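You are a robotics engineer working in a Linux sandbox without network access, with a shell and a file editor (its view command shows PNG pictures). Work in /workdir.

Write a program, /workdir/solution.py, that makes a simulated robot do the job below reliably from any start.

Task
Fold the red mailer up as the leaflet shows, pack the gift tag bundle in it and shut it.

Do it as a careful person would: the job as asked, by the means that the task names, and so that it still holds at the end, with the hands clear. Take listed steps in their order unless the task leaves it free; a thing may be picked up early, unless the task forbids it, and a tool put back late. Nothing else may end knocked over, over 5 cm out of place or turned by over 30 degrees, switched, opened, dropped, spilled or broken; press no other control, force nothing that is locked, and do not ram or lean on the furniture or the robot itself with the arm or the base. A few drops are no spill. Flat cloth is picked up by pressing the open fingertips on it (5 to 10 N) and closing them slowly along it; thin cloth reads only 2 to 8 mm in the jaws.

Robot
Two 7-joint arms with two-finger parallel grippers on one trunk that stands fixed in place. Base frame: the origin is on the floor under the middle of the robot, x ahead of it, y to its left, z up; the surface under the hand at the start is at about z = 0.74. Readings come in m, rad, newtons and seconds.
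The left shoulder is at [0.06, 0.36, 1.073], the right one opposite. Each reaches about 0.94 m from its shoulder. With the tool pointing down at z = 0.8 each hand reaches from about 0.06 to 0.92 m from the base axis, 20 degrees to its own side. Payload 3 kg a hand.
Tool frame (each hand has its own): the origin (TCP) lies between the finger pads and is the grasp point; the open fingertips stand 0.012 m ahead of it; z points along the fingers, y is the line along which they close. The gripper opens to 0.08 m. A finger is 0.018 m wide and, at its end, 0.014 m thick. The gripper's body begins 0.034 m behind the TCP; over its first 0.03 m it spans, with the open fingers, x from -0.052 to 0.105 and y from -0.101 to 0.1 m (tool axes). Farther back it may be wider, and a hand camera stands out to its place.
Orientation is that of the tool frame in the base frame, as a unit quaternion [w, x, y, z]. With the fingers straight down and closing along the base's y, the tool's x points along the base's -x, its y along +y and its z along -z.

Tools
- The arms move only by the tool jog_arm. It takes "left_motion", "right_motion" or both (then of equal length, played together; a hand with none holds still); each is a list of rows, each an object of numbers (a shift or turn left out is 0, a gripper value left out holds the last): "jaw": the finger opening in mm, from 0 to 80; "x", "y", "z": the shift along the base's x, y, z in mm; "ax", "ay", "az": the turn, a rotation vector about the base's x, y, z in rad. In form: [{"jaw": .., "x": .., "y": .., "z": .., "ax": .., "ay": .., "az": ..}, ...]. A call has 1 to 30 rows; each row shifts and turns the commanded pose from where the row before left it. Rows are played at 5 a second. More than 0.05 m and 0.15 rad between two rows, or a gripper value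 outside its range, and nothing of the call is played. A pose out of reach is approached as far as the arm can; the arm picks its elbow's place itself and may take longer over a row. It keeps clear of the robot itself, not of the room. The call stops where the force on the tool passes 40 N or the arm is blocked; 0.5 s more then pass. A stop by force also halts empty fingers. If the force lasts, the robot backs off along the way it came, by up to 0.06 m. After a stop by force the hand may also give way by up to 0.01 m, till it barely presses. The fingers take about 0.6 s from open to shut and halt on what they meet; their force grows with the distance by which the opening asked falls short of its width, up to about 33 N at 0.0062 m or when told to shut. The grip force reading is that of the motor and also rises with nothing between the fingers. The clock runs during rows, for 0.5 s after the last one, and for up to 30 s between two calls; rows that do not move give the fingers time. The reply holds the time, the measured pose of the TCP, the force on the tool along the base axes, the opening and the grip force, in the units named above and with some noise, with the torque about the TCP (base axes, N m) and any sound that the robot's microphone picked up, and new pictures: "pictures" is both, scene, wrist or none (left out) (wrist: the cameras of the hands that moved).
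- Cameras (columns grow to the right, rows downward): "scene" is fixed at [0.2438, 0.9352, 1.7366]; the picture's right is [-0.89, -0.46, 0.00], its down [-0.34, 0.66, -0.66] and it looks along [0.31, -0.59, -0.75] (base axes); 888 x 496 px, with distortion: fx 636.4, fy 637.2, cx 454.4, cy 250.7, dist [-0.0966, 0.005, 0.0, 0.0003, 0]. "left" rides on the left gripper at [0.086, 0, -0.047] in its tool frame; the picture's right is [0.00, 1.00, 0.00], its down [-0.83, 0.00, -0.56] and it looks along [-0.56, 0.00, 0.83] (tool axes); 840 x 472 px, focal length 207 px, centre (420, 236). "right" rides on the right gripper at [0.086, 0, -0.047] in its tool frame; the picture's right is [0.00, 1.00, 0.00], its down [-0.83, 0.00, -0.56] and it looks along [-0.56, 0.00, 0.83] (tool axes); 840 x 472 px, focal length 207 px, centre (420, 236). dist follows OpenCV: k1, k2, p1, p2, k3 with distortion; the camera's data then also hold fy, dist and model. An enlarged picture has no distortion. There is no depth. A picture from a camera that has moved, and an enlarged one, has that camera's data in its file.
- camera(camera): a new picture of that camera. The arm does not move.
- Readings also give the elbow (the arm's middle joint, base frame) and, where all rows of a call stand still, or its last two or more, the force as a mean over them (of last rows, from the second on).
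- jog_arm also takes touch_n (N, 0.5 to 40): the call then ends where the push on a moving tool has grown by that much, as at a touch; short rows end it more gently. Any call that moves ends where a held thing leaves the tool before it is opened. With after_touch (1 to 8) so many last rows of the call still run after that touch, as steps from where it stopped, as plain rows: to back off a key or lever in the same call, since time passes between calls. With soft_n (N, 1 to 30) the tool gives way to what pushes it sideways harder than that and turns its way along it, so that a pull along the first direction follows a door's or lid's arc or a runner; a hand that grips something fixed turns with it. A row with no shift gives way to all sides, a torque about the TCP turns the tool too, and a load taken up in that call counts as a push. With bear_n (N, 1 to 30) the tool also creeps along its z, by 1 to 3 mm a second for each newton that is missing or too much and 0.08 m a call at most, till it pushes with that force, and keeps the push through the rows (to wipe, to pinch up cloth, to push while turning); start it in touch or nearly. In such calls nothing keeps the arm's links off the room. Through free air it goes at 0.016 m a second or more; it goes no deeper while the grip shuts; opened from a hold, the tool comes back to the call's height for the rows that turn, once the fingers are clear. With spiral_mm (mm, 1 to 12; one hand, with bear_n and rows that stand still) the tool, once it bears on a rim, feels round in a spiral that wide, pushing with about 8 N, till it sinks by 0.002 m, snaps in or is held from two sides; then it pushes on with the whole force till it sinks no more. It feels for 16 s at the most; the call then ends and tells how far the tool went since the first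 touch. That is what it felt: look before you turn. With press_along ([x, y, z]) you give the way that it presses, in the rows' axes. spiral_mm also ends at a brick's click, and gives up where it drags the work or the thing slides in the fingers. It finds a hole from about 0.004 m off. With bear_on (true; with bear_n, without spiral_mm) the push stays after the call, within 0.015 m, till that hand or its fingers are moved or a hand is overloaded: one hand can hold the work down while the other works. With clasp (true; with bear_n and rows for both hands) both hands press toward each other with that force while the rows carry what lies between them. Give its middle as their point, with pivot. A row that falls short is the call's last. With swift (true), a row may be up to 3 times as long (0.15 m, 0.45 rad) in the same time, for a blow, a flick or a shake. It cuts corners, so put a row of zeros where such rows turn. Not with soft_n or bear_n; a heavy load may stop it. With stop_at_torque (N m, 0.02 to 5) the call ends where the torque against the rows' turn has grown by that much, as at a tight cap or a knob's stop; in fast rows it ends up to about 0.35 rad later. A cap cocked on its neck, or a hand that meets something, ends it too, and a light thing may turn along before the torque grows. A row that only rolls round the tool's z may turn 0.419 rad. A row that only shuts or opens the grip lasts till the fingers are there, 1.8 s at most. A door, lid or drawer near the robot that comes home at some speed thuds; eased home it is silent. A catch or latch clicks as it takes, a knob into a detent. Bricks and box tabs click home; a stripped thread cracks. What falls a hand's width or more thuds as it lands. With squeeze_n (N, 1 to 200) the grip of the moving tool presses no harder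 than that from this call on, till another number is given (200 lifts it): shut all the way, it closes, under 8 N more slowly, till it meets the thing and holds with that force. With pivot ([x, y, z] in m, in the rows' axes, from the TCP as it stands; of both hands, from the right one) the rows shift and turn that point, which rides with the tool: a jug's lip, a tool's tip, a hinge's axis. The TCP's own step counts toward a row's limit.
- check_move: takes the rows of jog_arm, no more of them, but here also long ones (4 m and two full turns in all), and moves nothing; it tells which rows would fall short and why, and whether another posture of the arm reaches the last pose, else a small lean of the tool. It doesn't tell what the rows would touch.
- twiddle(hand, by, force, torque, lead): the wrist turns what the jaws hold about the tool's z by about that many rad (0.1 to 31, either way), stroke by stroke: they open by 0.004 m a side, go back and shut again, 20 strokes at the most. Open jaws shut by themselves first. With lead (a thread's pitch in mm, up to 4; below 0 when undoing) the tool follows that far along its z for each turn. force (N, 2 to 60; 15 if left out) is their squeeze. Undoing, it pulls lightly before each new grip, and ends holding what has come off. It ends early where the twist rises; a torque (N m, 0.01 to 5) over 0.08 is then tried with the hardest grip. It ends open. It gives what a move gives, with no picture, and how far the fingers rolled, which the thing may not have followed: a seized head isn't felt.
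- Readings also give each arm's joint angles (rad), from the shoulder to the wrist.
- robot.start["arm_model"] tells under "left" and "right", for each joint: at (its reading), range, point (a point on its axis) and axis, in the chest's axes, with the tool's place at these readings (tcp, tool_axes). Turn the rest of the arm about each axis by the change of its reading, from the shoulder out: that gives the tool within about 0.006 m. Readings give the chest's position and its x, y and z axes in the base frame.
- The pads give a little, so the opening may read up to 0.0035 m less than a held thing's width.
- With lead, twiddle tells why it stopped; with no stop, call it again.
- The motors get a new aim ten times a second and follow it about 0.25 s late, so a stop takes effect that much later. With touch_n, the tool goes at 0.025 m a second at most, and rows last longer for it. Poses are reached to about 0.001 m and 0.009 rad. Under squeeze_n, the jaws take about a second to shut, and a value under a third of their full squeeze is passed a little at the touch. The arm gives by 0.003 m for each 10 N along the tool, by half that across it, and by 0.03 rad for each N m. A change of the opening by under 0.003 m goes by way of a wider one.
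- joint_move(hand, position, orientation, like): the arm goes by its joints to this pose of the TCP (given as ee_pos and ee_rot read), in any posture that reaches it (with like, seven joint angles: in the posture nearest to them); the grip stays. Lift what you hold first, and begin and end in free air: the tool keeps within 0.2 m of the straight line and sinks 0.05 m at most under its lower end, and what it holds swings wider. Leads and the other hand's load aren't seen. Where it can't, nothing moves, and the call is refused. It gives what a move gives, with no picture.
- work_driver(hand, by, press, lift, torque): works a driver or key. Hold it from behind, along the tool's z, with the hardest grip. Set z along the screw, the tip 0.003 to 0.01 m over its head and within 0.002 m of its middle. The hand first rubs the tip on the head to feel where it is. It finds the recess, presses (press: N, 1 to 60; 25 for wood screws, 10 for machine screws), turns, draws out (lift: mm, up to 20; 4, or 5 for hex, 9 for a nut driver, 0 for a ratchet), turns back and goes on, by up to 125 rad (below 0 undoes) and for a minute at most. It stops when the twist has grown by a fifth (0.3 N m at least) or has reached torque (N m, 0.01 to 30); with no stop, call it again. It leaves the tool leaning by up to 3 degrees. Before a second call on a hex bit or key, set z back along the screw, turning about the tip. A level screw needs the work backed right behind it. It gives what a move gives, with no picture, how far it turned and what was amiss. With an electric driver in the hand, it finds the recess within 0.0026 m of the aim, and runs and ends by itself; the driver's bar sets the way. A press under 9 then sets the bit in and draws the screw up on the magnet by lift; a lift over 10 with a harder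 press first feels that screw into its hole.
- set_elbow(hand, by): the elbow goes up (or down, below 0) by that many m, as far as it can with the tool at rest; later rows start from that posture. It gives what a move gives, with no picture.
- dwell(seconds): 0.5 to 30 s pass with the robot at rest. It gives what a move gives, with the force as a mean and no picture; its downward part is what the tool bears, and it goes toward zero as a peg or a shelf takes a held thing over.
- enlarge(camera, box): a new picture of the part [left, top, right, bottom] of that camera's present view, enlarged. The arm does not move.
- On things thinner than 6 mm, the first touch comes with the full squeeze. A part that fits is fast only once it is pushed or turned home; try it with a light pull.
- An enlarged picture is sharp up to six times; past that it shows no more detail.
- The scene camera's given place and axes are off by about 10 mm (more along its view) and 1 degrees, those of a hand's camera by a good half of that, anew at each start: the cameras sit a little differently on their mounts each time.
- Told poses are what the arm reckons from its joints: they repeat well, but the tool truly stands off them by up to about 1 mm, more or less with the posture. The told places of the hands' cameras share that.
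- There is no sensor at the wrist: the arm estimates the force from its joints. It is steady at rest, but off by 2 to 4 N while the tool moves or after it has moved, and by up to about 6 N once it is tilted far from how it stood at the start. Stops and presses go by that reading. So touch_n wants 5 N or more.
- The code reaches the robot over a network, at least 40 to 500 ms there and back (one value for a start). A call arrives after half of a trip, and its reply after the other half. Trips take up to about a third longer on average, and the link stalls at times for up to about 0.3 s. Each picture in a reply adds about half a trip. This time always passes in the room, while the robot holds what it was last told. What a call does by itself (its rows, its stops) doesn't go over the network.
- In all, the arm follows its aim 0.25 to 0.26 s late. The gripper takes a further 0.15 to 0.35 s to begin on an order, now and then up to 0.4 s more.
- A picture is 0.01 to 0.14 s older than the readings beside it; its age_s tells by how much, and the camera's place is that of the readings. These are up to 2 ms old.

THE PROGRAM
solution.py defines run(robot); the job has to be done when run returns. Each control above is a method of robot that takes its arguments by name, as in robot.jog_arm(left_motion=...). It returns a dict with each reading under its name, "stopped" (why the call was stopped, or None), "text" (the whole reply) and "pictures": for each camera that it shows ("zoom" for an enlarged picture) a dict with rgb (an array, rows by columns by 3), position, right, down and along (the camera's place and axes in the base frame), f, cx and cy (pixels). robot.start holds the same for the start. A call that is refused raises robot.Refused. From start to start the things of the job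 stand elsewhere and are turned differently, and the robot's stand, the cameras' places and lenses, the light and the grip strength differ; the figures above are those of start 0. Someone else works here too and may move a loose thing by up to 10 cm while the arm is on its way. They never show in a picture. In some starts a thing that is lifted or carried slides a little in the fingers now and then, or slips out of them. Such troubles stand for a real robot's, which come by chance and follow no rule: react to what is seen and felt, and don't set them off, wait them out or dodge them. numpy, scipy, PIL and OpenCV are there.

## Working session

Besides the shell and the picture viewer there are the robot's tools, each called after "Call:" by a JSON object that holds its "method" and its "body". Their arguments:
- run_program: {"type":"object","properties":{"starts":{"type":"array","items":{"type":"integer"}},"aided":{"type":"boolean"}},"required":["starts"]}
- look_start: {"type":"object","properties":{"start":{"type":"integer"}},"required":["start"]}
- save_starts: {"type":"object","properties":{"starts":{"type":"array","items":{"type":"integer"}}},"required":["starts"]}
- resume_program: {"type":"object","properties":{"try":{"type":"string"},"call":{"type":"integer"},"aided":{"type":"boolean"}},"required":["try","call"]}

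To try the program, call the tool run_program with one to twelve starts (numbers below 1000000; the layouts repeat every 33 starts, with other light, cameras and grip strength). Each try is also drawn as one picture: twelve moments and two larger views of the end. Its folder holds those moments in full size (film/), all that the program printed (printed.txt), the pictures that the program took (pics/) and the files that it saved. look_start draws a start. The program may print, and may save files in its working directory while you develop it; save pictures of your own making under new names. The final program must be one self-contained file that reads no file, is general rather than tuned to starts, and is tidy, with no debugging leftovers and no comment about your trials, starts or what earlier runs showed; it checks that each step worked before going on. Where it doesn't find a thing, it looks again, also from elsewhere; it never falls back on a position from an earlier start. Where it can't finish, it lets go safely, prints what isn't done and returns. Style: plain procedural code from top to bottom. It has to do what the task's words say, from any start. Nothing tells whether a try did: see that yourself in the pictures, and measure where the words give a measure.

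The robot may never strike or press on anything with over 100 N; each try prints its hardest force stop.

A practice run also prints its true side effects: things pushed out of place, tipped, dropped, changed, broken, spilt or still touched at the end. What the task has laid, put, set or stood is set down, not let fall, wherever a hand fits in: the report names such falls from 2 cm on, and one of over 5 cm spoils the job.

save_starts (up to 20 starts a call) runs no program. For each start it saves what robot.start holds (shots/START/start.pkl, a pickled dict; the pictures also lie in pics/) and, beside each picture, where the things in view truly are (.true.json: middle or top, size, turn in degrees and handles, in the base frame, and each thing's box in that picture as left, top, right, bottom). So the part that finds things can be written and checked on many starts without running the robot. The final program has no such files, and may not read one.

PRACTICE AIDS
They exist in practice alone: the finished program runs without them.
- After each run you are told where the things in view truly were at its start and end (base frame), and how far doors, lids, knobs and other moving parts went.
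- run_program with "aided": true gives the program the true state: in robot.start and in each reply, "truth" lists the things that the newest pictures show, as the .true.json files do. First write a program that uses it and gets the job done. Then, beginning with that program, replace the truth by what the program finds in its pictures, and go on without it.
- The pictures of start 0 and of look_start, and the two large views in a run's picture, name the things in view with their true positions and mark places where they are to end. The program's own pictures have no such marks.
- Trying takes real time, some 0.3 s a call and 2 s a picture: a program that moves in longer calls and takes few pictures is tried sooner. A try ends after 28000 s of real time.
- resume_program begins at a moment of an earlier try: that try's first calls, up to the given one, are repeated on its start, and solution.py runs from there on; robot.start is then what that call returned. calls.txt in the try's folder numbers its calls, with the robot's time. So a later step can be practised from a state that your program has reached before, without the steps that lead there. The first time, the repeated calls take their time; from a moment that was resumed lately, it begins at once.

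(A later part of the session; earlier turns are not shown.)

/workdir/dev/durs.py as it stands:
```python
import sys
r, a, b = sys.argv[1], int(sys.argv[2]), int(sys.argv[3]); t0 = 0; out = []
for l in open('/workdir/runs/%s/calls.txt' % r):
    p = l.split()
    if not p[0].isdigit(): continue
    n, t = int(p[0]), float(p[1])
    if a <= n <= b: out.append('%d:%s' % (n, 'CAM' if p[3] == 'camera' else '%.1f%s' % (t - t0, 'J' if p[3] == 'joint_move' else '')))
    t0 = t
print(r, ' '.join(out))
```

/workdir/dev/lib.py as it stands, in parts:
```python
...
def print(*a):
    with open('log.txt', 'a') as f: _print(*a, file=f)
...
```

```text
truly, at the start (base frame, m): red mailer middle [0.644, -0.004, 0.741], turned -49.0 degrees; gift tag bundle middle [0.845, -0.224, 0.751], turned 98.0 degrees; red mailer inside top [0.647, -0.001, 0.742], turned -49.0 degrees; red mailer left inner wall middle [0.535, 0.121, 0.741], turned to 0.0 degrees (shut 90.0, open 0.0); red mailer left back ear middle [0.632, 0.127, 0.741], turned to 0.0 degrees (shut 90.0, open 0.0); red mailer left wall top middle [0.553, 0.101, 0.741], turned to 0.0 degrees (shut 90.0, open 0.0); red mailer left outer wall middle [0.571, 0.08, 0.741], turned to -0.0 degrees (shut 90.0, open 0.0); red mailer left lid wing middle [0.7, 0.172, 0.741], turned to 0.0 degrees (shut 90.0, open 0.0); red mailer left front ear middle [0.516, 0.026, 0.741], turned to -0.0 degrees (shut 90.0, open 0.0); red mailer back wall middle [0.703, 0.048, 0.741], turned to -0.0 degrees (shut 90.0, open 0.0); red mailer lid middle [0.761, 0.099, 0.741], turned to -0.0 degrees (shut 90.0, open 0.0); red mailer tuck flap middle [0.817, 0.147, 0.741], turned to -0.0 degrees (shut 90.0, open 0.0); red mailer front wall middle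 [0.585, -0.055, 0.741], turned to 0.0 degrees (shut 90.0, open 0.0); red mailer right front ear middle [0.656, -0.135, 0.741], turned to -0.0 degrees (shut 90.0, open 0.0); red mailer right lid wing middle [0.826, 0.028, 0.741], turned to 0.0 degrees (shut 90.0, open 0.0); red mailer right outer wall middle [0.717, -0.087, 0.741], turned to -0.0 degrees (shut 90.0, open 0.0)
truly, at the end (base frame, m): red mailer middle [0.662, 0.016, 0.741], turned -1.0 degrees; gift tag bundle middle [0.662, 0.016, 0.753], turned -90.0 degrees; red mailer inside top [0.662, 0.02, 0.742], turned -1.0 degrees; reindeer hind leg middle [0.702, -0.54, 0.754], turned -90.0 degrees; lamp post middle [0.617, 0.805, 0.778], turned -90.0 degrees; brush tree middle [0.712, 0.785, 0.78], turned -90.0 degrees; reindeer foreleg middle [0.702, -0.597, 0.754], turned -90.0 degrees; red mailer front wall middle [0.661, -0.038, 0.766], turned to 89.1 degrees (shut 90.0, open 0.0); red mailer tuck flap middle [0.661, -0.036, 0.765], turned to 88.6 degrees (shut 90.0, open 0.0); brush tree middle [0.797, 0.775, 0.78], turned -90.0 degrees; red mailer left front ear middle [0.578, -0.014, 0.765], turned to 89.5 degrees (shut 90.0, open 0.0); ribbed rest middle [0.702, -0.625, 0.746], turned 0.0 degrees; red mailer lid middle [0.662, 0.016, 0.789], turned to 90.9 degrees (shut 90.0, open 0.0); red mailer right front ear middle [0.745, -0.017, 0.765], turned to 89.5 degrees (shut 90.0, open 0.0); red mailer left wall top middle [0.578, 0.017, 0.791], turned to 87.5 degrees (shut 90.0, open 0.0); reindeer hind leg middle [0.702, -0.654, 0.754], turned -90.0 degrees
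truly, parts that move: red mailer left inner wall turns from 90 (shut) to 0 (open) degrees: 0 at the start, 0 to 108.5 on the way, 91.7 at the end; red mailer left back ear turns from 90 (shut) to 0 (open) degrees: 0 at the start, -27.3 to 148.7 on the way, 89.5 at the end; red mailer left wall top turns from 90 (shut) to 0 (open) degrees: 0 at the start, 0 to 94.6 on the way, 87.5 at the end; red mailer left outer wall turns from 90 (shut) to 0 (open) degrees: -0 at the start, -0 to 90.4 on the way, 89.5 at the end; red mailer left lid wing turns from 90 (shut) to 0 (open) degrees: 0 at the start, 0 to 172 on the way, 102.6 at the end; red mailer left front ear turns from 90 (shut) to 0 (open) degrees: -0 at the start, -54.4 to 162.3 on the way, 89.5 at the end; red mailer back wall turns from 90 (shut) to 0 (open) degrees: -0 at the start, -0.1 to 152.1 on the way, 91.3 at the end; red mailer lid turns from 90 (shut) to 0 (open) degrees: -0 at the start, -41.4 to 90.9 on the way, 90.9 at the end
The mailer is folded, packed and shut.

start 189: the program ran to its end; ended at 830 s after 358 calls; force stops 1, the hardest at 40 N; side effects: none; picture: runs/096_start189/film.png
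truly, at the start (base frame, m): red mailer middle [0.675, 0.007, 0.741], turned 16.0 degrees; gift tag bundle middle [0.714, -0.203, 0.751], turned 148.0 degrees; red mailer inside top [0.674, 0.01, 0.742], turned 16.0 degrees; red mailer tuck flap middle [0.612, 0.228, 0.741], turned to -0.0 degrees (shut 90.0, open 0.0); red mailer lid middle [0.632, 0.156, 0.741], turned to -0.0 degrees (shut 90.0, open 0.0); red mailer left lid wing middle [0.539, 0.132, 0.741], turned to 0.0 degrees (shut 90.0, open 0.0); red mailer right lid wing middle [0.724, 0.185, 0.741], turned to 0.0 degrees (shut 90.0, open 0.0); red mailer back wall middle [0.653, 0.082, 0.741], turned to -0.0 degrees (shut 90.0, open 0.0); red mailer left back ear middle [0.552, 0.051, 0.741], turned to 0.0 degrees (shut 90.0, open 0.0); red mailer right back ear middle [0.756, 0.11, 0.741], turned to 0.0 degrees (shut 90.0, open 0.0); red mailer left front ear middle [0.594, -0.097, 0.741], turned to -0.0 degrees (shut 90.0, open 0.0); red mailer left outer wall middle [0.569, -0.024, 0.741], turned to -0.0 degrees (shut 90.0, open 0.0); red mailer left wall top middle [0.542, -0.032, 0.741], turned to 0.0 degrees (shut 90.0, open 0.0); red mailer left inner wall middle [0.516, -0.039, 0.741], turned to 0.0 degrees (shut 90.0, open 0.0); red mailer right outer wall middle [0.782, 0.037, 0.741], turned to -0.0 degrees (shut 90.0, open 0.0); red mailer front wall middle [0.697, -0.068, 0.741], turned to 0.0 degrees (shut 90.0, open 0.0)
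truly, at the end (base frame, m): red mailer middle [0.611, 0.012, 0.741], turned -1.0 degrees; gift tag bundle middle [0.615, 0.015, 0.753], turned -91.0 degrees; red mailer inside top [0.611, 0.016, 0.742], turned -1.0 degrees; brush tree middle [0.662, 0.685, 0.78], turned -90.0 degrees; lamp post middle [0.567, 0.705, 0.778], turned -90.0 degrees; brush tree middle [0.747, 0.675, 0.78], turned -90.0 degrees; little snowman middle [0.547, 0.795, 0.77], turned -90.0 degrees; red mailer front wall middle [0.611, -0.042, 0.766], turned to 89.4 degrees (shut 90.0, open 0.0); red mailer tuck flap middle [0.611, -0.04, 0.765], turned to 88.3 degrees (shut 90.0, open 0.0); red mailer right front ear middle [0.694, -0.02, 0.765], turned to 89.5 degrees (shut 90.0, open 0.0); red mailer left front ear middle [0.527, -0.018, 0.765], turned to 89.5 degrees (shut 90.0, open 0.0); red mailer lid middle [0.611, 0.012, 0.789], turned to 91.2 degrees (shut 90.0, open 0.0); red mailer right wall top middle [0.695, 0.011, 0.791], turned to 87.5 degrees (shut 90.0, open 0.0); red mailer right lid wing middle [0.685, 0.01, 0.771], turned to 100.5 degrees (shut 90.0, open 0.0); red mailer left wall top middle [0.527, 0.013, 0.791], turned to 92.0 degrees (shut 90.0, open 0.0); red mailer right inner wall middle [0.692, 0.011, 0.767], turned to 91.7 degrees (shut 90.0, open 0.0)
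truly, parts that move: red mailer tuck flap turns from 90 (shut) to 0 (open) degrees: -0 at the start, -0.9 to 114.5 on the way, 88.3 at the end; red mailer lid turns from 90 (shut) to 0 (open) degrees: -0 at the start, -42.4 to 91.2 on the way, 91.2 at the end; red mailer left lid wing turns from 90 (shut) to 0 (open) degrees: 0 at the start, 0 to 172 on the way, 100.4 at the end; red mailer right lid wing turns from 90 (shut) to 0 (open) degrees: 0 at the start, -1.3 to 172 on the way, 100.5 at the end; red mailer back wall turns from 90 (shut) to 0 (open) degrees: -0 at the start, -0.1 to 153.6 on the way, 91 at the end; red mailer left back ear turns from 90 (shut) to 0 (open) degrees: 0 at the start, -30.2 to 150.7 on the way, 89.5 at the end; red mailer right back ear turns from 90 (shut) to 0 (open) degrees: 0 at the start, -12.5 to 148.8 on the way, 89.5 at the end; red mailer left front ear turns from 90 (shut) to 0 (open) degrees: -0 at the start, -71.9 to 160.3 on the way, 89.5 at the end
The mailer is folded, packed and shut.

start 190: the program ran to its end; ended at 783 s after 348 calls; force stops 1, the hardest at 40 N; side effects: none; picture: runs/096_start190/film.png
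truly, at the start (base frame, m): red mailer middle [0.552, 0.117, 0.741], turned 114.0 degrees; gift tag bundle middle [0.713, -0.109, 0.751], turned 83.0 degrees; red mailer inside top [0.549, 0.115, 0.742], turned 114.0 degrees; red mailer right wall top middle [0.495, 0.243, 0.741], turned to 0.0 degrees (shut 90.0, open 0.0); red mailer right outer wall middle [0.507, 0.218, 0.741], turned to -0.0 degrees (shut 90.0, open 0.0); red mailer right inner wall middle [0.484, 0.267, 0.741], turned to 0.0 degrees (shut 90.0, open 0.0); red mailer right front ear middle [0.579, 0.246, 0.741], turned to -0.0 degrees (shut 90.0, open 0.0); red mailer right back ear middle [0.438, 0.182, 0.741], turned to 0.0 degrees (shut 90.0, open 0.0); red mailer front wall middle [0.624, 0.149, 0.741], turned to 0.0 degrees (shut 90.0, open 0.0); red mailer back wall middle [0.481, 0.084, 0.741], turned to -0.0 degrees (shut 90.0, open 0.0); red mailer left inner wall middle [0.621, -0.034, 0.741], turned to 0.0 degrees (shut 90.0, open 0.0); red mailer right lid wing middle [0.369, 0.139, 0.741], turned to 0.0 degrees (shut 90.0, open 0.0); red mailer left wall top middle [0.61, -0.009, 0.741], turned to 0.0 degrees (shut 90.0, open 0.0); red mailer lid middle [0.41, 0.052, 0.741], turned to -0.0 degrees (shut 90.0, open 0.0); red mailer left outer wall middle [0.598, 0.016, 0.741], turned to -0.0 degrees (shut 90.0, open 0.0); red mailer left back ear middle [0.526, -0.012, 0.741], turned to 0.0 degrees (shut 90.0, open 0.0)
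truly, at the end (base frame, m): red mailer middle [0.512, 0.017, 0.741], turned 0.0 degrees; gift tag bundle middle [0.511, 0.019, 0.753], turned 90.0 degrees; red mailer inside top [0.512, 0.021, 0.742], turned 0.0 degrees; reindeer hind leg middle [0.552, -0.439, 0.754], turned -90.0 degrees; reindeer foreleg middle [0.552, -0.497, 0.754], turned -90.0 degrees; ribbed rest middle [0.552, -0.525, 0.746], turned 0.0 degrees; reindeer hind leg middle [0.552, -0.553, 0.754], turned -90.0 degrees; red mailer front wall middle [0.512, -0.037, 0.766], turned to 89.3 degrees (shut 90.0, open 0.0); red mailer tuck flap middle [0.512, -0.035, 0.765], turned to 88.3 degrees (shut 90.0, open 0.0); red mailer right front ear middle [0.596, -0.014, 0.765], turned to 89.5 degrees (shut 90.0, open 0.0); red mailer right wall top middle [0.596, 0.017, 0.791], turned to 88.7 degrees (shut 90.0, open 0.0); red mailer right lid wing middle [0.586, 0.016, 0.771], turned to 100.7 degrees (shut 90.0, open 0.0); red mailer right outer wall middle [0.598, 0.017, 0.766], turned to 89.5 degrees (shut 90.0, open 0.0); red mailer right inner wall middle [0.593, 0.017, 0.767], turned to 90.5 degrees (shut 90.0, open 0.0); red mailer lid middle [0.512, 0.017, 0.789], turned to 91.2 degrees (shut 90.0, open 0.0); brush tree middle [0.647, 0.875, 0.78], turned -90.0 degrees
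truly, parts that move: red mailer right wall top turns from 90 (shut) to 0 (open) degrees: 0 at the start, 0 to 101.7 on the way, 88.7 at the end; red mailer right outer wall turns from 90 (shut) to 0 (open) degrees: -0 at the start, -0 to 90.4 on the way, 89.5 at the end; red mailer right inner wall turns from 90 (shut) to 0 (open) degrees: 0 at the start, 0 to 108.1 on the way, 90.5 at the end; red mailer right front ear turns from 90 (shut) to 0 (open) degrees: -0 at the start, -58.2 to 158.8 on the way, 89.5 at the end; red mailer right back ear turns from 90 (shut) to 0 (open) degrees: 0 at the start, -12.2 to 151.5 on the way, 89.5 at the end; red mailer front wall turns from 90 (shut) to 0 (open) degrees: 0 at the start, 0 to 157.4 on the way, 89.3 at the end; red mailer back wall turns from 90 (shut) to 0 (open) degrees: -0 at the start, -0 to 153.7 on the way, 91.1 at the end; red mailer left inner wall turns from 90 (shut) to 0 (open) degrees: 0 at the start, 0 to 109.2 on the way, 89.1 at the end
The mailer is folded, packed and shut.

start 191: the program ran to its end; ended at 802 s after 330 calls; force stops 0; side effects: none; picture: runs/096_start191/film.png
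truly, at the start (base frame, m): red mailer middle [0.586, 0.178, 0.741], turned 9.0 degrees; gift tag bundle middle [0.67, -0.147, 0.751], turned -121.0 degrees; red mailer inside top [0.585, 0.182, 0.742], turned 9.0 degrees; red mailer lid middle [0.563, 0.332, 0.741], turned to -0.0 degrees (shut 90.0, open 0.0); red mailer left lid wing middle [0.468, 0.32, 0.741], turned to 0.0 degrees (shut 90.0, open 0.0); red mailer back wall middle [0.574, 0.256, 0.741], turned to -0.0 degrees (shut 90.0, open 0.0); red mailer left back ear middle [0.469, 0.238, 0.741], turned to 0.0 degrees (shut 90.0, open 0.0); red mailer tuck flap middle [0.552, 0.406, 0.741], turned to -0.0 degrees (shut 90.0, open 0.0); red mailer right lid wing middle [0.657, 0.348, 0.741], turned to 0.0 degrees (shut 90.0, open 0.0); red mailer left outer wall middle [0.476, 0.162, 0.741], turned to -0.0 degrees (shut 90.0, open 0.0); red mailer left wall top middle [0.449, 0.157, 0.741], turned to 0.0 degrees (shut 90.0, open 0.0); red mailer right back ear middle [0.68, 0.27, 0.741], turned to 0.0 degrees (shut 90.0, open 0.0); red mailer left inner wall middle [0.423, 0.153, 0.741], turned to 0.0 degrees (shut 90.0, open 0.0); red mailer right outer wall middle [0.696, 0.195, 0.741], turned to -0.0 degrees (shut 90.0, open 0.0); red mailer front wall middle [0.598, 0.101, 0.741], turned to 0.0 degrees (shut 90.0, open 0.0); red mailer left front ear middle [0.492, 0.086, 0.741], turned to -0.0 degrees (shut 90.0, open 0.0)
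truly, at the end (base frame, m): red mailer middle [0.516, 0.018, 0.741], turned 0.0 degrees; gift tag bundle middle [0.514, 0.019, 0.753], turned -90.0 degrees; red mailer inside top [0.516, 0.022, 0.742], turned 0.0 degrees; reindeer hind leg middle [0.552, -0.489, 0.754], turned -90.0 degrees; ribbed rest middle [0.552, -0.575, 0.746], turned 0.0 degrees; brush tree middle [0.647, 0.825, 0.78], turned -90.0 degrees; red mailer front wall middle [0.516, -0.036, 0.766], turned to 89.3 degrees (shut 90.0, open 0.0); red mailer tuck flap middle [0.516, -0.034, 0.765], turned to 88.3 degrees (shut 90.0, open 0.0); red mailer right front ear middle [0.6, -0.013, 0.765], turned to 89.5 degrees (shut 90.0, open 0.0); brush tree middle [0.562, 0.835, 0.78], turned -90.0 degrees; red mailer right wall top middle [0.6, 0.018, 0.791], turned to 88.6 degrees (shut 90.0, open 0.0); red mailer right lid wing middle [0.59, 0.017, 0.771], turned to 100.3 degrees (shut 90.0, open 0.0); red mailer right outer wall middle [0.602, 0.018, 0.766], turned to 89.5 degrees (shut 90.0, open 0.0); red mailer right inner wall middle [0.597, 0.018, 0.767], turned to 90.5 degrees (shut 90.0, open 0.0); red mailer lid middle [0.516, 0.018, 0.789], turned to 91.1 degrees (shut 90.0, open 0.0); lamp post middle [0.467, 0.855, 0.778], turned -90.0 degrees
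truly, parts that move: red mailer lid turns from 90 (shut) to 0 (open) degrees: -0 at the start, -39.2 to 91.1 on the way, 91.1 at the end; red mailer left lid wing turns from 90 (shut) to 0 (open) degrees: 0 at the start, 0 to 172 on the way, 100.3 at the end; red mailer back wall turns from 90 (shut) to 0 (open) degrees: -0 at the start, -0.1 to 151.2 on the way, 91.1 at the end; red mailer left back ear turns from 90 (shut) to 0 (open) degrees: 0 at the start, -24.6 to 149.6 on the way, 89.5 at the end; red mailer tuck flap turns from 90 (shut) to 0 (open) degrees: -0 at the start, -0.3 to 107 on the way, 88.3 at the end; red mailer right lid wing turns from 90 (shut) to 0 (open) degrees: 0 at the start, -1.2 to 172 on the way, 100.3 at the end; red mailer left outer wall turns from 90 (shut) to 0 (open) degrees: -0 at the start, -0 to 90.4 on the way, 89.5 at the end; red mailer left wall top turns from 90 (shut) to 0 (open) degrees: 0 at the start, 0 to 88.2 on the way, 87.9 at the end
The mailer is folded, packed and shut.
```

```bash
cd /workdir && ls runs/096_start184/pics | grep png | tr '\n' ' '; echo; python dev/durs.py 096_start184 1 213; python - <<'E'
import glob,re
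for d in sorted(glob.glob('runs/096_start*')):
    L=[l.split() for l in open(d+'/calls.txt') if l.strip()]
    names=[l[3] for l in L]
    segs=[];n=0
    for x in names:
        if x=='camera': segs.append(n);n=0
        elif x=='jog_arm': n+=1
    print(d[-3:], ' '.join(map(str,segs)))
E
```

```text
000_left.png 000_right.png 000_scene.png 003_right.png 006_right.png 008_right.png 011_right.png 013_right.png 016_right.png 034_right.png 036_right.png 074_right.png 093_right.png 112_right.png 126_right.png 149_right.png 162_right.png 180_right.png 199_right.png 217_right.png 234_right.png 252_right.png 
096_start184 1:1.8 2:2.4 3:CAM 4:3.1 5:CAM 6:3.1 7:CAM 8:2.4 9:CAM 10:3.8 11:CAM 12:2.4 13:CAM 14:1.8 15:1.6 16:2.8 17:1.2 18:2.5 19:1.6 20:1.1 21:1.6 22:1.2 23:1.2 24:1.6 25:1.9 26:1.9 27:CAM 28:3.1 29:CAM 30:2.5 31:3.0 32:1.4 33:2.0 34:0.8 35:0.8 36:0.8 37:0.7 38:1.8 39:1.4 40:1.4 41:1.4 42:1.4 43:1.4 44:1.3 45:1.4 46:1.4 47:1.6 48:1.6 49:1.6 50:1.6 51:1.6 52:1.6 53:1.6 54:1.6 55:1.0 56:1.9 57:3.2 58:3.7 59:CAM 60:3.9 61:3.2 62:1.4 63:1.8 64:1.6 65:0.8 66:0.8 67:0.8 68:0.8 69:1.2 70:0.9 71:2.0 72:2.4 73:3.1 74:CAM 75:3.1 76:4.2 77:1.4 78:1.8 79:3.6 80:1.7 81:5.4 82:4.8 83:3.4 84:2.0 85:4.3 86:1.8J 87:3.0 88:CAM 89:3.3 90:3.6 91:3.2 92:1.2 93:5.5 94:2.1 95:1.9 96:4.8 97:1.3J 98:3.6 99:CAM 100:3.8 101:4.3 102:1.4 103:2.0 104:3.2 105:2.0 106:3.0 107:6.6 108:4.4 109:6.3 110:5.6 111:3.7 112:0.8 113:2.8 114:3.7 115:1.5J 116:3.6 117:CAM 118:4.2 119:5.5 120:3.4 121:1.2 122:6.8 123:2.0 124:2.0 125:1.8 126:3.1 127:3.2 128:CAM 129:2.8 130:3.0 131:3.4 132:1.2 133:2.4 134:1.5 135:4.6 136:3.8 137:4.0 138:2.6 139:2.3 140:2.5 141:3.7 142:2.2J 143:2.3 144:CAM 145:4.3 146:3.7 147:4.4 148:1.2 149:2.3 150:1.6 151:3.8 152:3.6 153:4.0 154:2.6 155:2.3 156:1.7 157:3.8 158:1.9J 159:2.4 160:CAM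 161:4.3 162:2.4 163:3.5 164:1.3 165:3.1 166:2.3 167:3.8 168:3.6 169:4.1 170:2.5 171:2.3 172:1.8 173:2.6 174:1.9J 175:2.4 176:CAM 177:4.6 178:2.5 179:3.3 180:1.2 181:2.4 182:1.5 183:4.0 184:3.6 185:3.9 186:2.6 187:2.3 188:1.9 189:2.5 190:2.0J 191:2.4 192:CAM 193:4.6 194:2.4 195:3.4 196:1.1 197:2.4 198:1.6 199:3.8 200:3.6 201:4.0 202:2.6 203:2.3 204:1.7 205:3.2 206:1.8J 207:2.5 208:CAM 209:4.5 210:1.8 211:2.3 212:1.8 213:1.6
179 2 1 1 1 1 1 13 1 16 12 9 16 10 14 14 30 27 2 1 13 1 22 22 9 20 1
180 2 1 1 1 1 1 13 1 28 12 9 16 10 14 14 33 29 2 1 13 1 22 22 9 20 1
182 2 1 1 1 1 7 1 13 1 24 13 12 9 16 9 14 14 34 28 2 1 13 1 22 22 9 20 1
183 2 1 1 1 1 7 1 13 1 17 20 12 9 16 9 14 14 31 27 2 1 13 1 22 22 9 20 1
184 2 1 1 1 1 1 13 1 29 14 12 9 16 10 14 14 14 14 14
185 2 1 1 1 1 1 13 1 32 12 9 16 10 14 14 34 27 2 1 13 1 22 22 9 20 1
186 2 1 1 1 1 7 1 14 1 13 1 18 21 12 9 16 9 14 14 30 29 2 1 9 1 2 13 1 22 22 13 1 20 1
187 2 1 1 1 1 1 13 1 22 16 17 34 12 9 16 10 14 14 31 27 2 1 13 1 22 22 9 20 1
188 2 1 1 1 1 7 1 13 1 22 12 9 16 9 14 14 31 27 2 1 13 1 22 22 9 20 1
189 2 1 1 1 1 1 13 1 19 16 22 12 9 16 9 14 14 44 28 2 1 13 1 22 22 9 20 1
190 2 1 1 1 1 1 13 1 21 24 14 12 9 16 10 14 14 31 29 2 1 13 1 22 22 9 20 1
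191 2 1 1 1 1 1 13 1 17 25 12 9 16 10 14 14 32 27 2 1 13 1 22 22 9 20 1
```

```bash
cd /workdir && cat src/b_sight.py; ls dev; cat dev/build.py
```

```text
# ---------------------------------------------------------------- the mailer's shape

def both_sides(half):
    return half + [(-u, v) for u, v in reversed(half)]


def cut_pattern():
    """Panels of the blank: name, parent, crease (axis, place) and flat outline."""
    panels = [
        ('base', None, None, both_sides([(85.85, -53.5), (85.85, 53.5)])),
        ('front', 'base', ('v', -53.5), both_sides([(0, -93), (7, -96), (10, -103), (83.35, -103), (83.35, -53.5)])),
        ('back', 'base', ('v', 53.5), both_sides([(83.35, 53.5), (83.35, 103.5)])),
        ('lid', 'back', ('v', 103.5), both_sides([(78.5, 103.5), (78.5, 208)])),
        ('flap', 'lid', ('v', 208), both_sides([(74, 208), (74, 234), (71.3, 244.5), (64, 251.8), (54, 254.5)]))]
    for side in (1, -1):
        ear = [(83.35, 55.5), (133.5, 55.5), (133.5, 86), (110, 100.5), (83.35, 102)]
        for name, parent, crease, outline in (
                ('front ear', 'front', 83.35, [(u, -v) for u, v in ear]),
                ('back ear', 'back', 83.35, ear),
                ('wing', 'lid', 77.45, [(77.45, 105), (100, 119), (112, 135), (120.5, 152), (120.5, 189), (77.45, 204)]),
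                ('outer', 'base', 85.85, [(85.85, -54.3), (135.75, -54.3), (135.75, 54.3), (85.85, 54.3)]),
                ('ridge', ('outer', side), 135.75, [(135.75, -53), (140.55, -53), (140.55, 53), (135.75, 53)]),
                ('inner', ('ridge', side), 140.55, [(140.55, -51.5), (190.5, -48.5), (190.5, 48.5), (140.55, 51.5)])):
            panels.append(((name, side), parent, ('u', side * crease), [(side * u, v) for u, v in outline]))
    return panels


PANELS = cut_pattern()


def panel_corners(pose, folds):
    """Corners of every panel in the base frame; folds maps a panel's name to its angle."""
    frames = {None: (turn('z', pose[2]), place(pose, (0, 0, 1.2)))}
    corners = []
    for name, parent, crease, outline in PANELS:
        rot, origin = frames[parent]
        if folds.get(name):
            axis, at = crease
            point = np.array([at, 0, 0] if axis == 'u' else [0, at, 0])
            bend = turn('y', -np.sign(at) * folds[name]) if axis == 'u' else turn('x', np.sign(at) * folds[name])
            rot, origin = rot @ bend, origin + rot @ (point - bend @ point)
        frames[name] = rot, origin
        corners.append(origin + np.array(outline) @ rot[:, :2].T)
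    return corners


# ---------------------------------------------------------------- seeing

CLEAR_ROWS = 280                 # the hand hides the picture below this row
GRID = np.meshgrid(np.arange(250, 1100, 2.0), np.arange(-650, 750, 2.0), indexing='ij')
mount = np.zeros(6)              # error of the right hand camera's told place and axes


def make_view(picture):
    rgb = cv2.GaussianBlur(picture['rgb'].astype(np.float32), (0, 0), 0.7)
    red, green, blue = np.moveaxis(rgb + 6, 2, 0)
    return dict(origin=np.array(picture['position']) * 1000, f=picture['f'], centre=np.array([picture['cx'], picture['cy']]) - 0.5,
                axes=np.column_stack([picture['right'], picture['down'], picture['along']]),
                light=np.log(red + green + blue), yellow=np.log(green / blue), tint=red - green,
                red=((red > 1.6 * green) & (red > 1.5 * blue) & (green < 1.35 * blue)).astype(np.float32))


def eye(view, error=mount):
    return view['origin'] + view['axes'] @ error[:3], view['axes'] @ Rotation.from_rotvec(error[3:], degrees=True).as_matrix()


def project(view, points, error=mount):
    origin, axes = eye(view, error)
    local = (points - origin) @ axes
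    return view['centre'] + view['f'] * local[..., :2] / np.maximum(local[..., 2:], 1)


def sample(image, pixels):
    """Values at pixel positions; NaN outside the clear part of the picture."""
    pixels = np.clip(pixels, -9, 2000).astype(np.float32)
    return cv2.remap(image[:CLEAR_ROWS], pixels[..., 0], pixels[..., 1], cv2.INTER_LINEAR, borderValue=np.nan)


def from_above(view, layer, height=0):
    """A layer of the view laid out on GRID at a height."""
    return sample(view[layer], project(view, np.stack([*GRID, np.full_like(GRID[0], MAT + height)], -1)))


def filled(shape, polygons):
    mask = np.zeros(shape, np.uint8)
    for polygon in polygons:
        cv2.fillPoly(mask, [np.round(np.clip(polygon, -3000, 3000) * 8).astype(np.int32)], 1, shift=3)
    return mask.astype(np.float32)


def search_mailer(view, folds, about, yaws):
    """Rough pose at which the mailer's outline covers the red best."""
    red = np.nan_to_num(2 * from_above(view, 'red')[::2, ::2] - 1)
    red = cv2.copyMakeBorder(red, 80, 80, 80, 80, cv2.BORDER_CONSTANT, value=0)
    origin = eye(view)[0]
    found = []
    for yaw in yaws:
        cast = [origin + (corners - origin) * (origin[2] - MAT) / (origin[2] - corners[:, 2:]) for corners in panel_corners((*about, yaw), folds)]
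        inside = filled((161, 161), [(corners[:, 1::-1] - about[::-1]) / 4 + 80 for corners in cast])
        score = cv2.matchTemplate(red, 1.5 * inside - 0.5 * cv2.dilate(inside, np.ones((9, 9))), cv2.TM_CCORR)
        row, column = np.unravel_index(score.argmax(), score.shape)
        found.append((score.max(), GRID[0][2 * row, 0], GRID[1][0, 2 * column], yaw))
    return max(found)[1:]


def rim_weights():
    """Matrices that turn the stacked corners into points on the edges and into their directions."""
    points, ways, first = [], [], 0
    total = sum(len(panel[3]) for panel in PANELS)
    for *_, outline in PANELS:
        ends = np.eye(total)[first:first + len(outline)]
        for i in range(len(outline)):
            count = int(np.hypot(*np.subtract(outline[i], outline[i - 1])) // 6)
            points += [ends[i - 1] + (k + 0.5) / count * (ends[i] - ends[i - 1]) for k in range(count)]
            ways += [(ends[i] - ends[i - 1]) / 100] * count
        first += len(outline)
    return np.array(points), np.array(ways)


RIM, RIM_WAYS = rim_weights()


def match_outline(view, corners, error, reach):
    """For the rim points on the model's outline: their normals and where the red ends along them."""
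    stacked = np.vstack(corners)
    pixels = project(view, RIM @ stacked, error)
    along = project(view, (RIM + RIM_WAYS) @ stacked, error) - pixels
    normal = along[:, ::-1] * [1, -1] / (np.linalg.norm(along, axis=1, keepdims=True) + 1e-9)
    model = filled(view['red'].shape, [project(view, panel, error) for panel in corners])
    sides = sample(model, pixels[:, None] + np.array([-5, -2.5, 2.5, 5])[:, None] * normal[:, None])
    outward = (sides[:, 1] > 0.9) & (sides[:, 2:].sum(1) < 0.1)
    inward = (sides[:, 2] > 0.9) & (sides[:, :2].sum(1) < 0.1)
    index = np.flatnonzero(outward | inward)
    if not len(index):
        return index, np.zeros((0, 2)), np.zeros((0, 2)), 0
    normal = normal[index] * np.where(outward[index], 1, -1)[:, None]
    steps = np.arange(-reach - 2, reach + 2.1, 0.5)
    line = pixels[index, None] + steps[:, None] * normal[:, None]
    red, tint = sample(view['red'], line), sample(view['tint'], line)
    drop = np.nan_to_num((tint[:, 2:-6] - tint[:, 6:-2]) * (red[:, :-8] > 0.5) * (red[:, 8:] < 0.5))
    best = (drop / (1 + (steps[4:-4] / reach) ** 2)).argmax(1)
    near = np.clip(drop - 0.6 * drop[np.arange(len(best)), best, None], 0, None) * (abs(np.arange(drop.shape[1]) - best[:, None]) <= 3)
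    good = near.sum(1) > 0
    offset = near[good] @ steps[4:-4] / near[good].sum(1)
    return index[good], normal[good], pixels[index[good]] + offset[:, None] * normal[good], len(index)


def fit_mailer(views, pose, folds, loose=(), calibrate=False):
    """Refine the pose, the loose folds and, if asked, the camera's mount on the outline in the views.

    Returns the pose, the folds and the share of the outline that was found where the model has it.
    """
    start = np.array([*pose, *(folds[name] for name in loose), *(mount if calibrate else ())], float)
    slack = np.array([50, 50, 20] + [8] * len(loose) + [4, 4, 4, 0.5, 0.5, 0.5] * calibrate)

    def unpack(values):
        return panel_corners(values[:3], {**folds, **dict(zip(loose, values[3:]))}), values[-6:] if calibrate else mount

    def misses(values):
        corners, error = unpack(values)
        points = RIM @ np.vstack(corners)
        return np.concatenate([((project(view, points[index], error) - seen) * normal).sum(1)
                               for view, (index, normal, seen, _) in zip(views, matches)] + [(values - start) / slack])
    values = start
    for reach in (20, 14, 9, 6, 4, 3):
        matches = [match_outline(view, *unpack(values), reach) for view in views]
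        values = least_squares(misses, values, loss='cauchy', f_scale=reach / 5, x_scale=slack, max_nfev=8).x
    if calibrate:
        mount[:] = values[-6:]
    share = (abs(misses(values)[:-len(start)]) < 1.5).sum() / max(40, sum(match[3] for match in matches))
    return (values[0], values[1], wrap(values[2])), {**folds, **dict(zip(loose, values[3:]))}, share


def steps_across(view, axis, within):
    """Rise in brightness along x (axis 0) or y (axis 1) that runs straight across a part of GRID."""
    light = np.where(within & (from_above(view, 'red') == 0), from_above(view, 'light'), np.nan)
    rise = np.ma.masked_invalid(np.roll(light, -2, axis) - np.roll(light, 2, axis))
    return np.where(rise.count(1 - axis) > 40, np.ma.median(rise, 1 - axis).filled(0), 0)


def find_table_edge(view):
    """The table's front edge: the long straight step from the dark floor up to its top."""
    rise = steps_across(view, 0, (GRID[0] < eye(view)[0][0] + 30) & (abs(GRID[1] - 50) < 400))
    peak = rise.argmax()
    weight = np.clip(rise - rise[peak] / 2, 0, None) * (abs(np.arange(len(rise)) - peak) < 5)
    return float(weight @ GRID[0][:, 0] / weight.sum()) if rise[peak] > 0.2 else None


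def mismatch(view, pose, folds):
    """Number of pixels that are red outside the model's outline or not red inside it."""
    model = filled(view['red'].shape, [project(view, panel) for panel in panel_corners(pose, folds)])
    return abs(model - view['red'])[:CLEAR_ROWS].sum()


def find_bundle(view, edge, about, radius):
    """Pose of the bundle near a place: a tan block of its size with nothing like it round it."""
    yellow = from_above(view, 'yellow')
    on_mat = (GRID[0] > edge + 30) & (GRID[0] < edge + 420) & (abs(GRID[1]) < 450) & (from_above(view, 'red') == 0)
    if not on_mat.any():
        return None
    plain = np.percentile(yellow[on_mat], 35)
    tan = np.minimum(*(np.nan_to_num((from_above(view, 'yellow', height) - plain) * (1 - from_above(view, 'red', height)))
                       for height in (0, 22)))
    tan = np.clip((tan - 0.12) / 0.2, 0, 1).astype(np.float32)
    allowed = (np.hypot(GRID[0] - about[0], GRID[1] - about[1]) < radius) & (abs(GRID[0] - edge - 225) < 225) & (abs(GRID[1]) < 450)
    flat, on_edge = (tan, 23), (np.minimum(2 * tan, 0.6), 11)
    found = []
    for yaw, (layer, cells) in itertools.product(range(-90, 90, 10), (flat, on_edge)):
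        inner, outer = (filled((71, 71), [cv2.boxPoints(((35, 35), (39 + rim, cells + rim), 90 - yaw))]) for rim in (0, 19))
        ring = outer - cv2.dilate(inner, np.ones((7, 7)))
        score = cv2.filter2D(layer, -1, inner / inner.sum() - 1.5 * ring / ring.sum()) * allowed
        found.append((score.max(), GRID[0].flat[score.argmax()], GRID[1].flat[score.argmax()], yaw))
    score, *pose = max(found)
    if score < 0.4:
        return None
    points = np.column_stack([axis[cv2.blur(tan, (2, 2)) * tan > 0.4] for axis in GRID])
    points = points[(abs((points - pose[:2]) @ turn('z', pose[2])[:2, :2]) < (48, 33)).all(1)]
    centre, (length, width), yaw = cv2.minAreaRect(points.astype(np.float32))
    if length < width:
        length, width, yaw = width, length, yaw + 90
    return np.array([*centre, wrap(2 * yaw) / 2] if abs(length - 80) < 12 and abs(width - 48) < 10 else pose)
aid.py
bt.py
build.py
build.sh
bundle_eval.py
c_steps_047.py
dry.py
dry2.py
durs.py
e1.py
e10.py
e11.py
e2.py
e3.py
e4.py
e5.py
e6.py
e7.py
e8.py
e9.py
edges.py
ends.py
geom_fit.py
kin.py
layouts.pkl
lg.sh
lib.py
lid.sh
mk.sh
mont.py
mount_of.py
obs_eval.py
obs_set.pkl
obs_set.py
off.py
old
p1.py
pic.py
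picat.py
plan_all.py
poses.pkl
rbw.sh
solution_061.py
solution_074.py
solution_080.py
solution_092.py
src_059
src_061
src_074
src_080
src_092
sum.sh
truth.pkl
vis.py
vt1.py
x1.py
x10.py
x11.py
x12.py
x13.py
x14.py
x15.py
x16.py
x2.py
x3.py
x4.py
x5.py
x6.py
x7.py
x8.py
x9.py
"""build.py [final] [from=RUN:CALL] [stop=step] [block=1] [x=file]"""
import sys, glob, runpy, os
os.chdir('/workdir'); a = dict(x.split('=') if '=' in x else (x, 1) for x in sys.argv[1:])
s = ''.join(open(f).read() for f in sorted(glob.glob('src/*.py')))
if 'final' not in a:
    st, call = None, 0
    if 'from' in a:
        r, call = a['from'].split(':'); st = open('runs/%s/state_%s.pkl' % (r, call), 'rb').read()
    s += open('dev/aid.py').read() + 'STATE = %r\nFROM = %s\nSTOP_AFTER = %r\nSTOP_ON_BLOCK = %r\n' % (st, call, a.get('stop'), 'block' in a)
    if 'x' in a: s += open('dev/' + a['x']).read()
open('solution.py', 'w').write(s); assert runpy.run_path('solution.py')['run']
```

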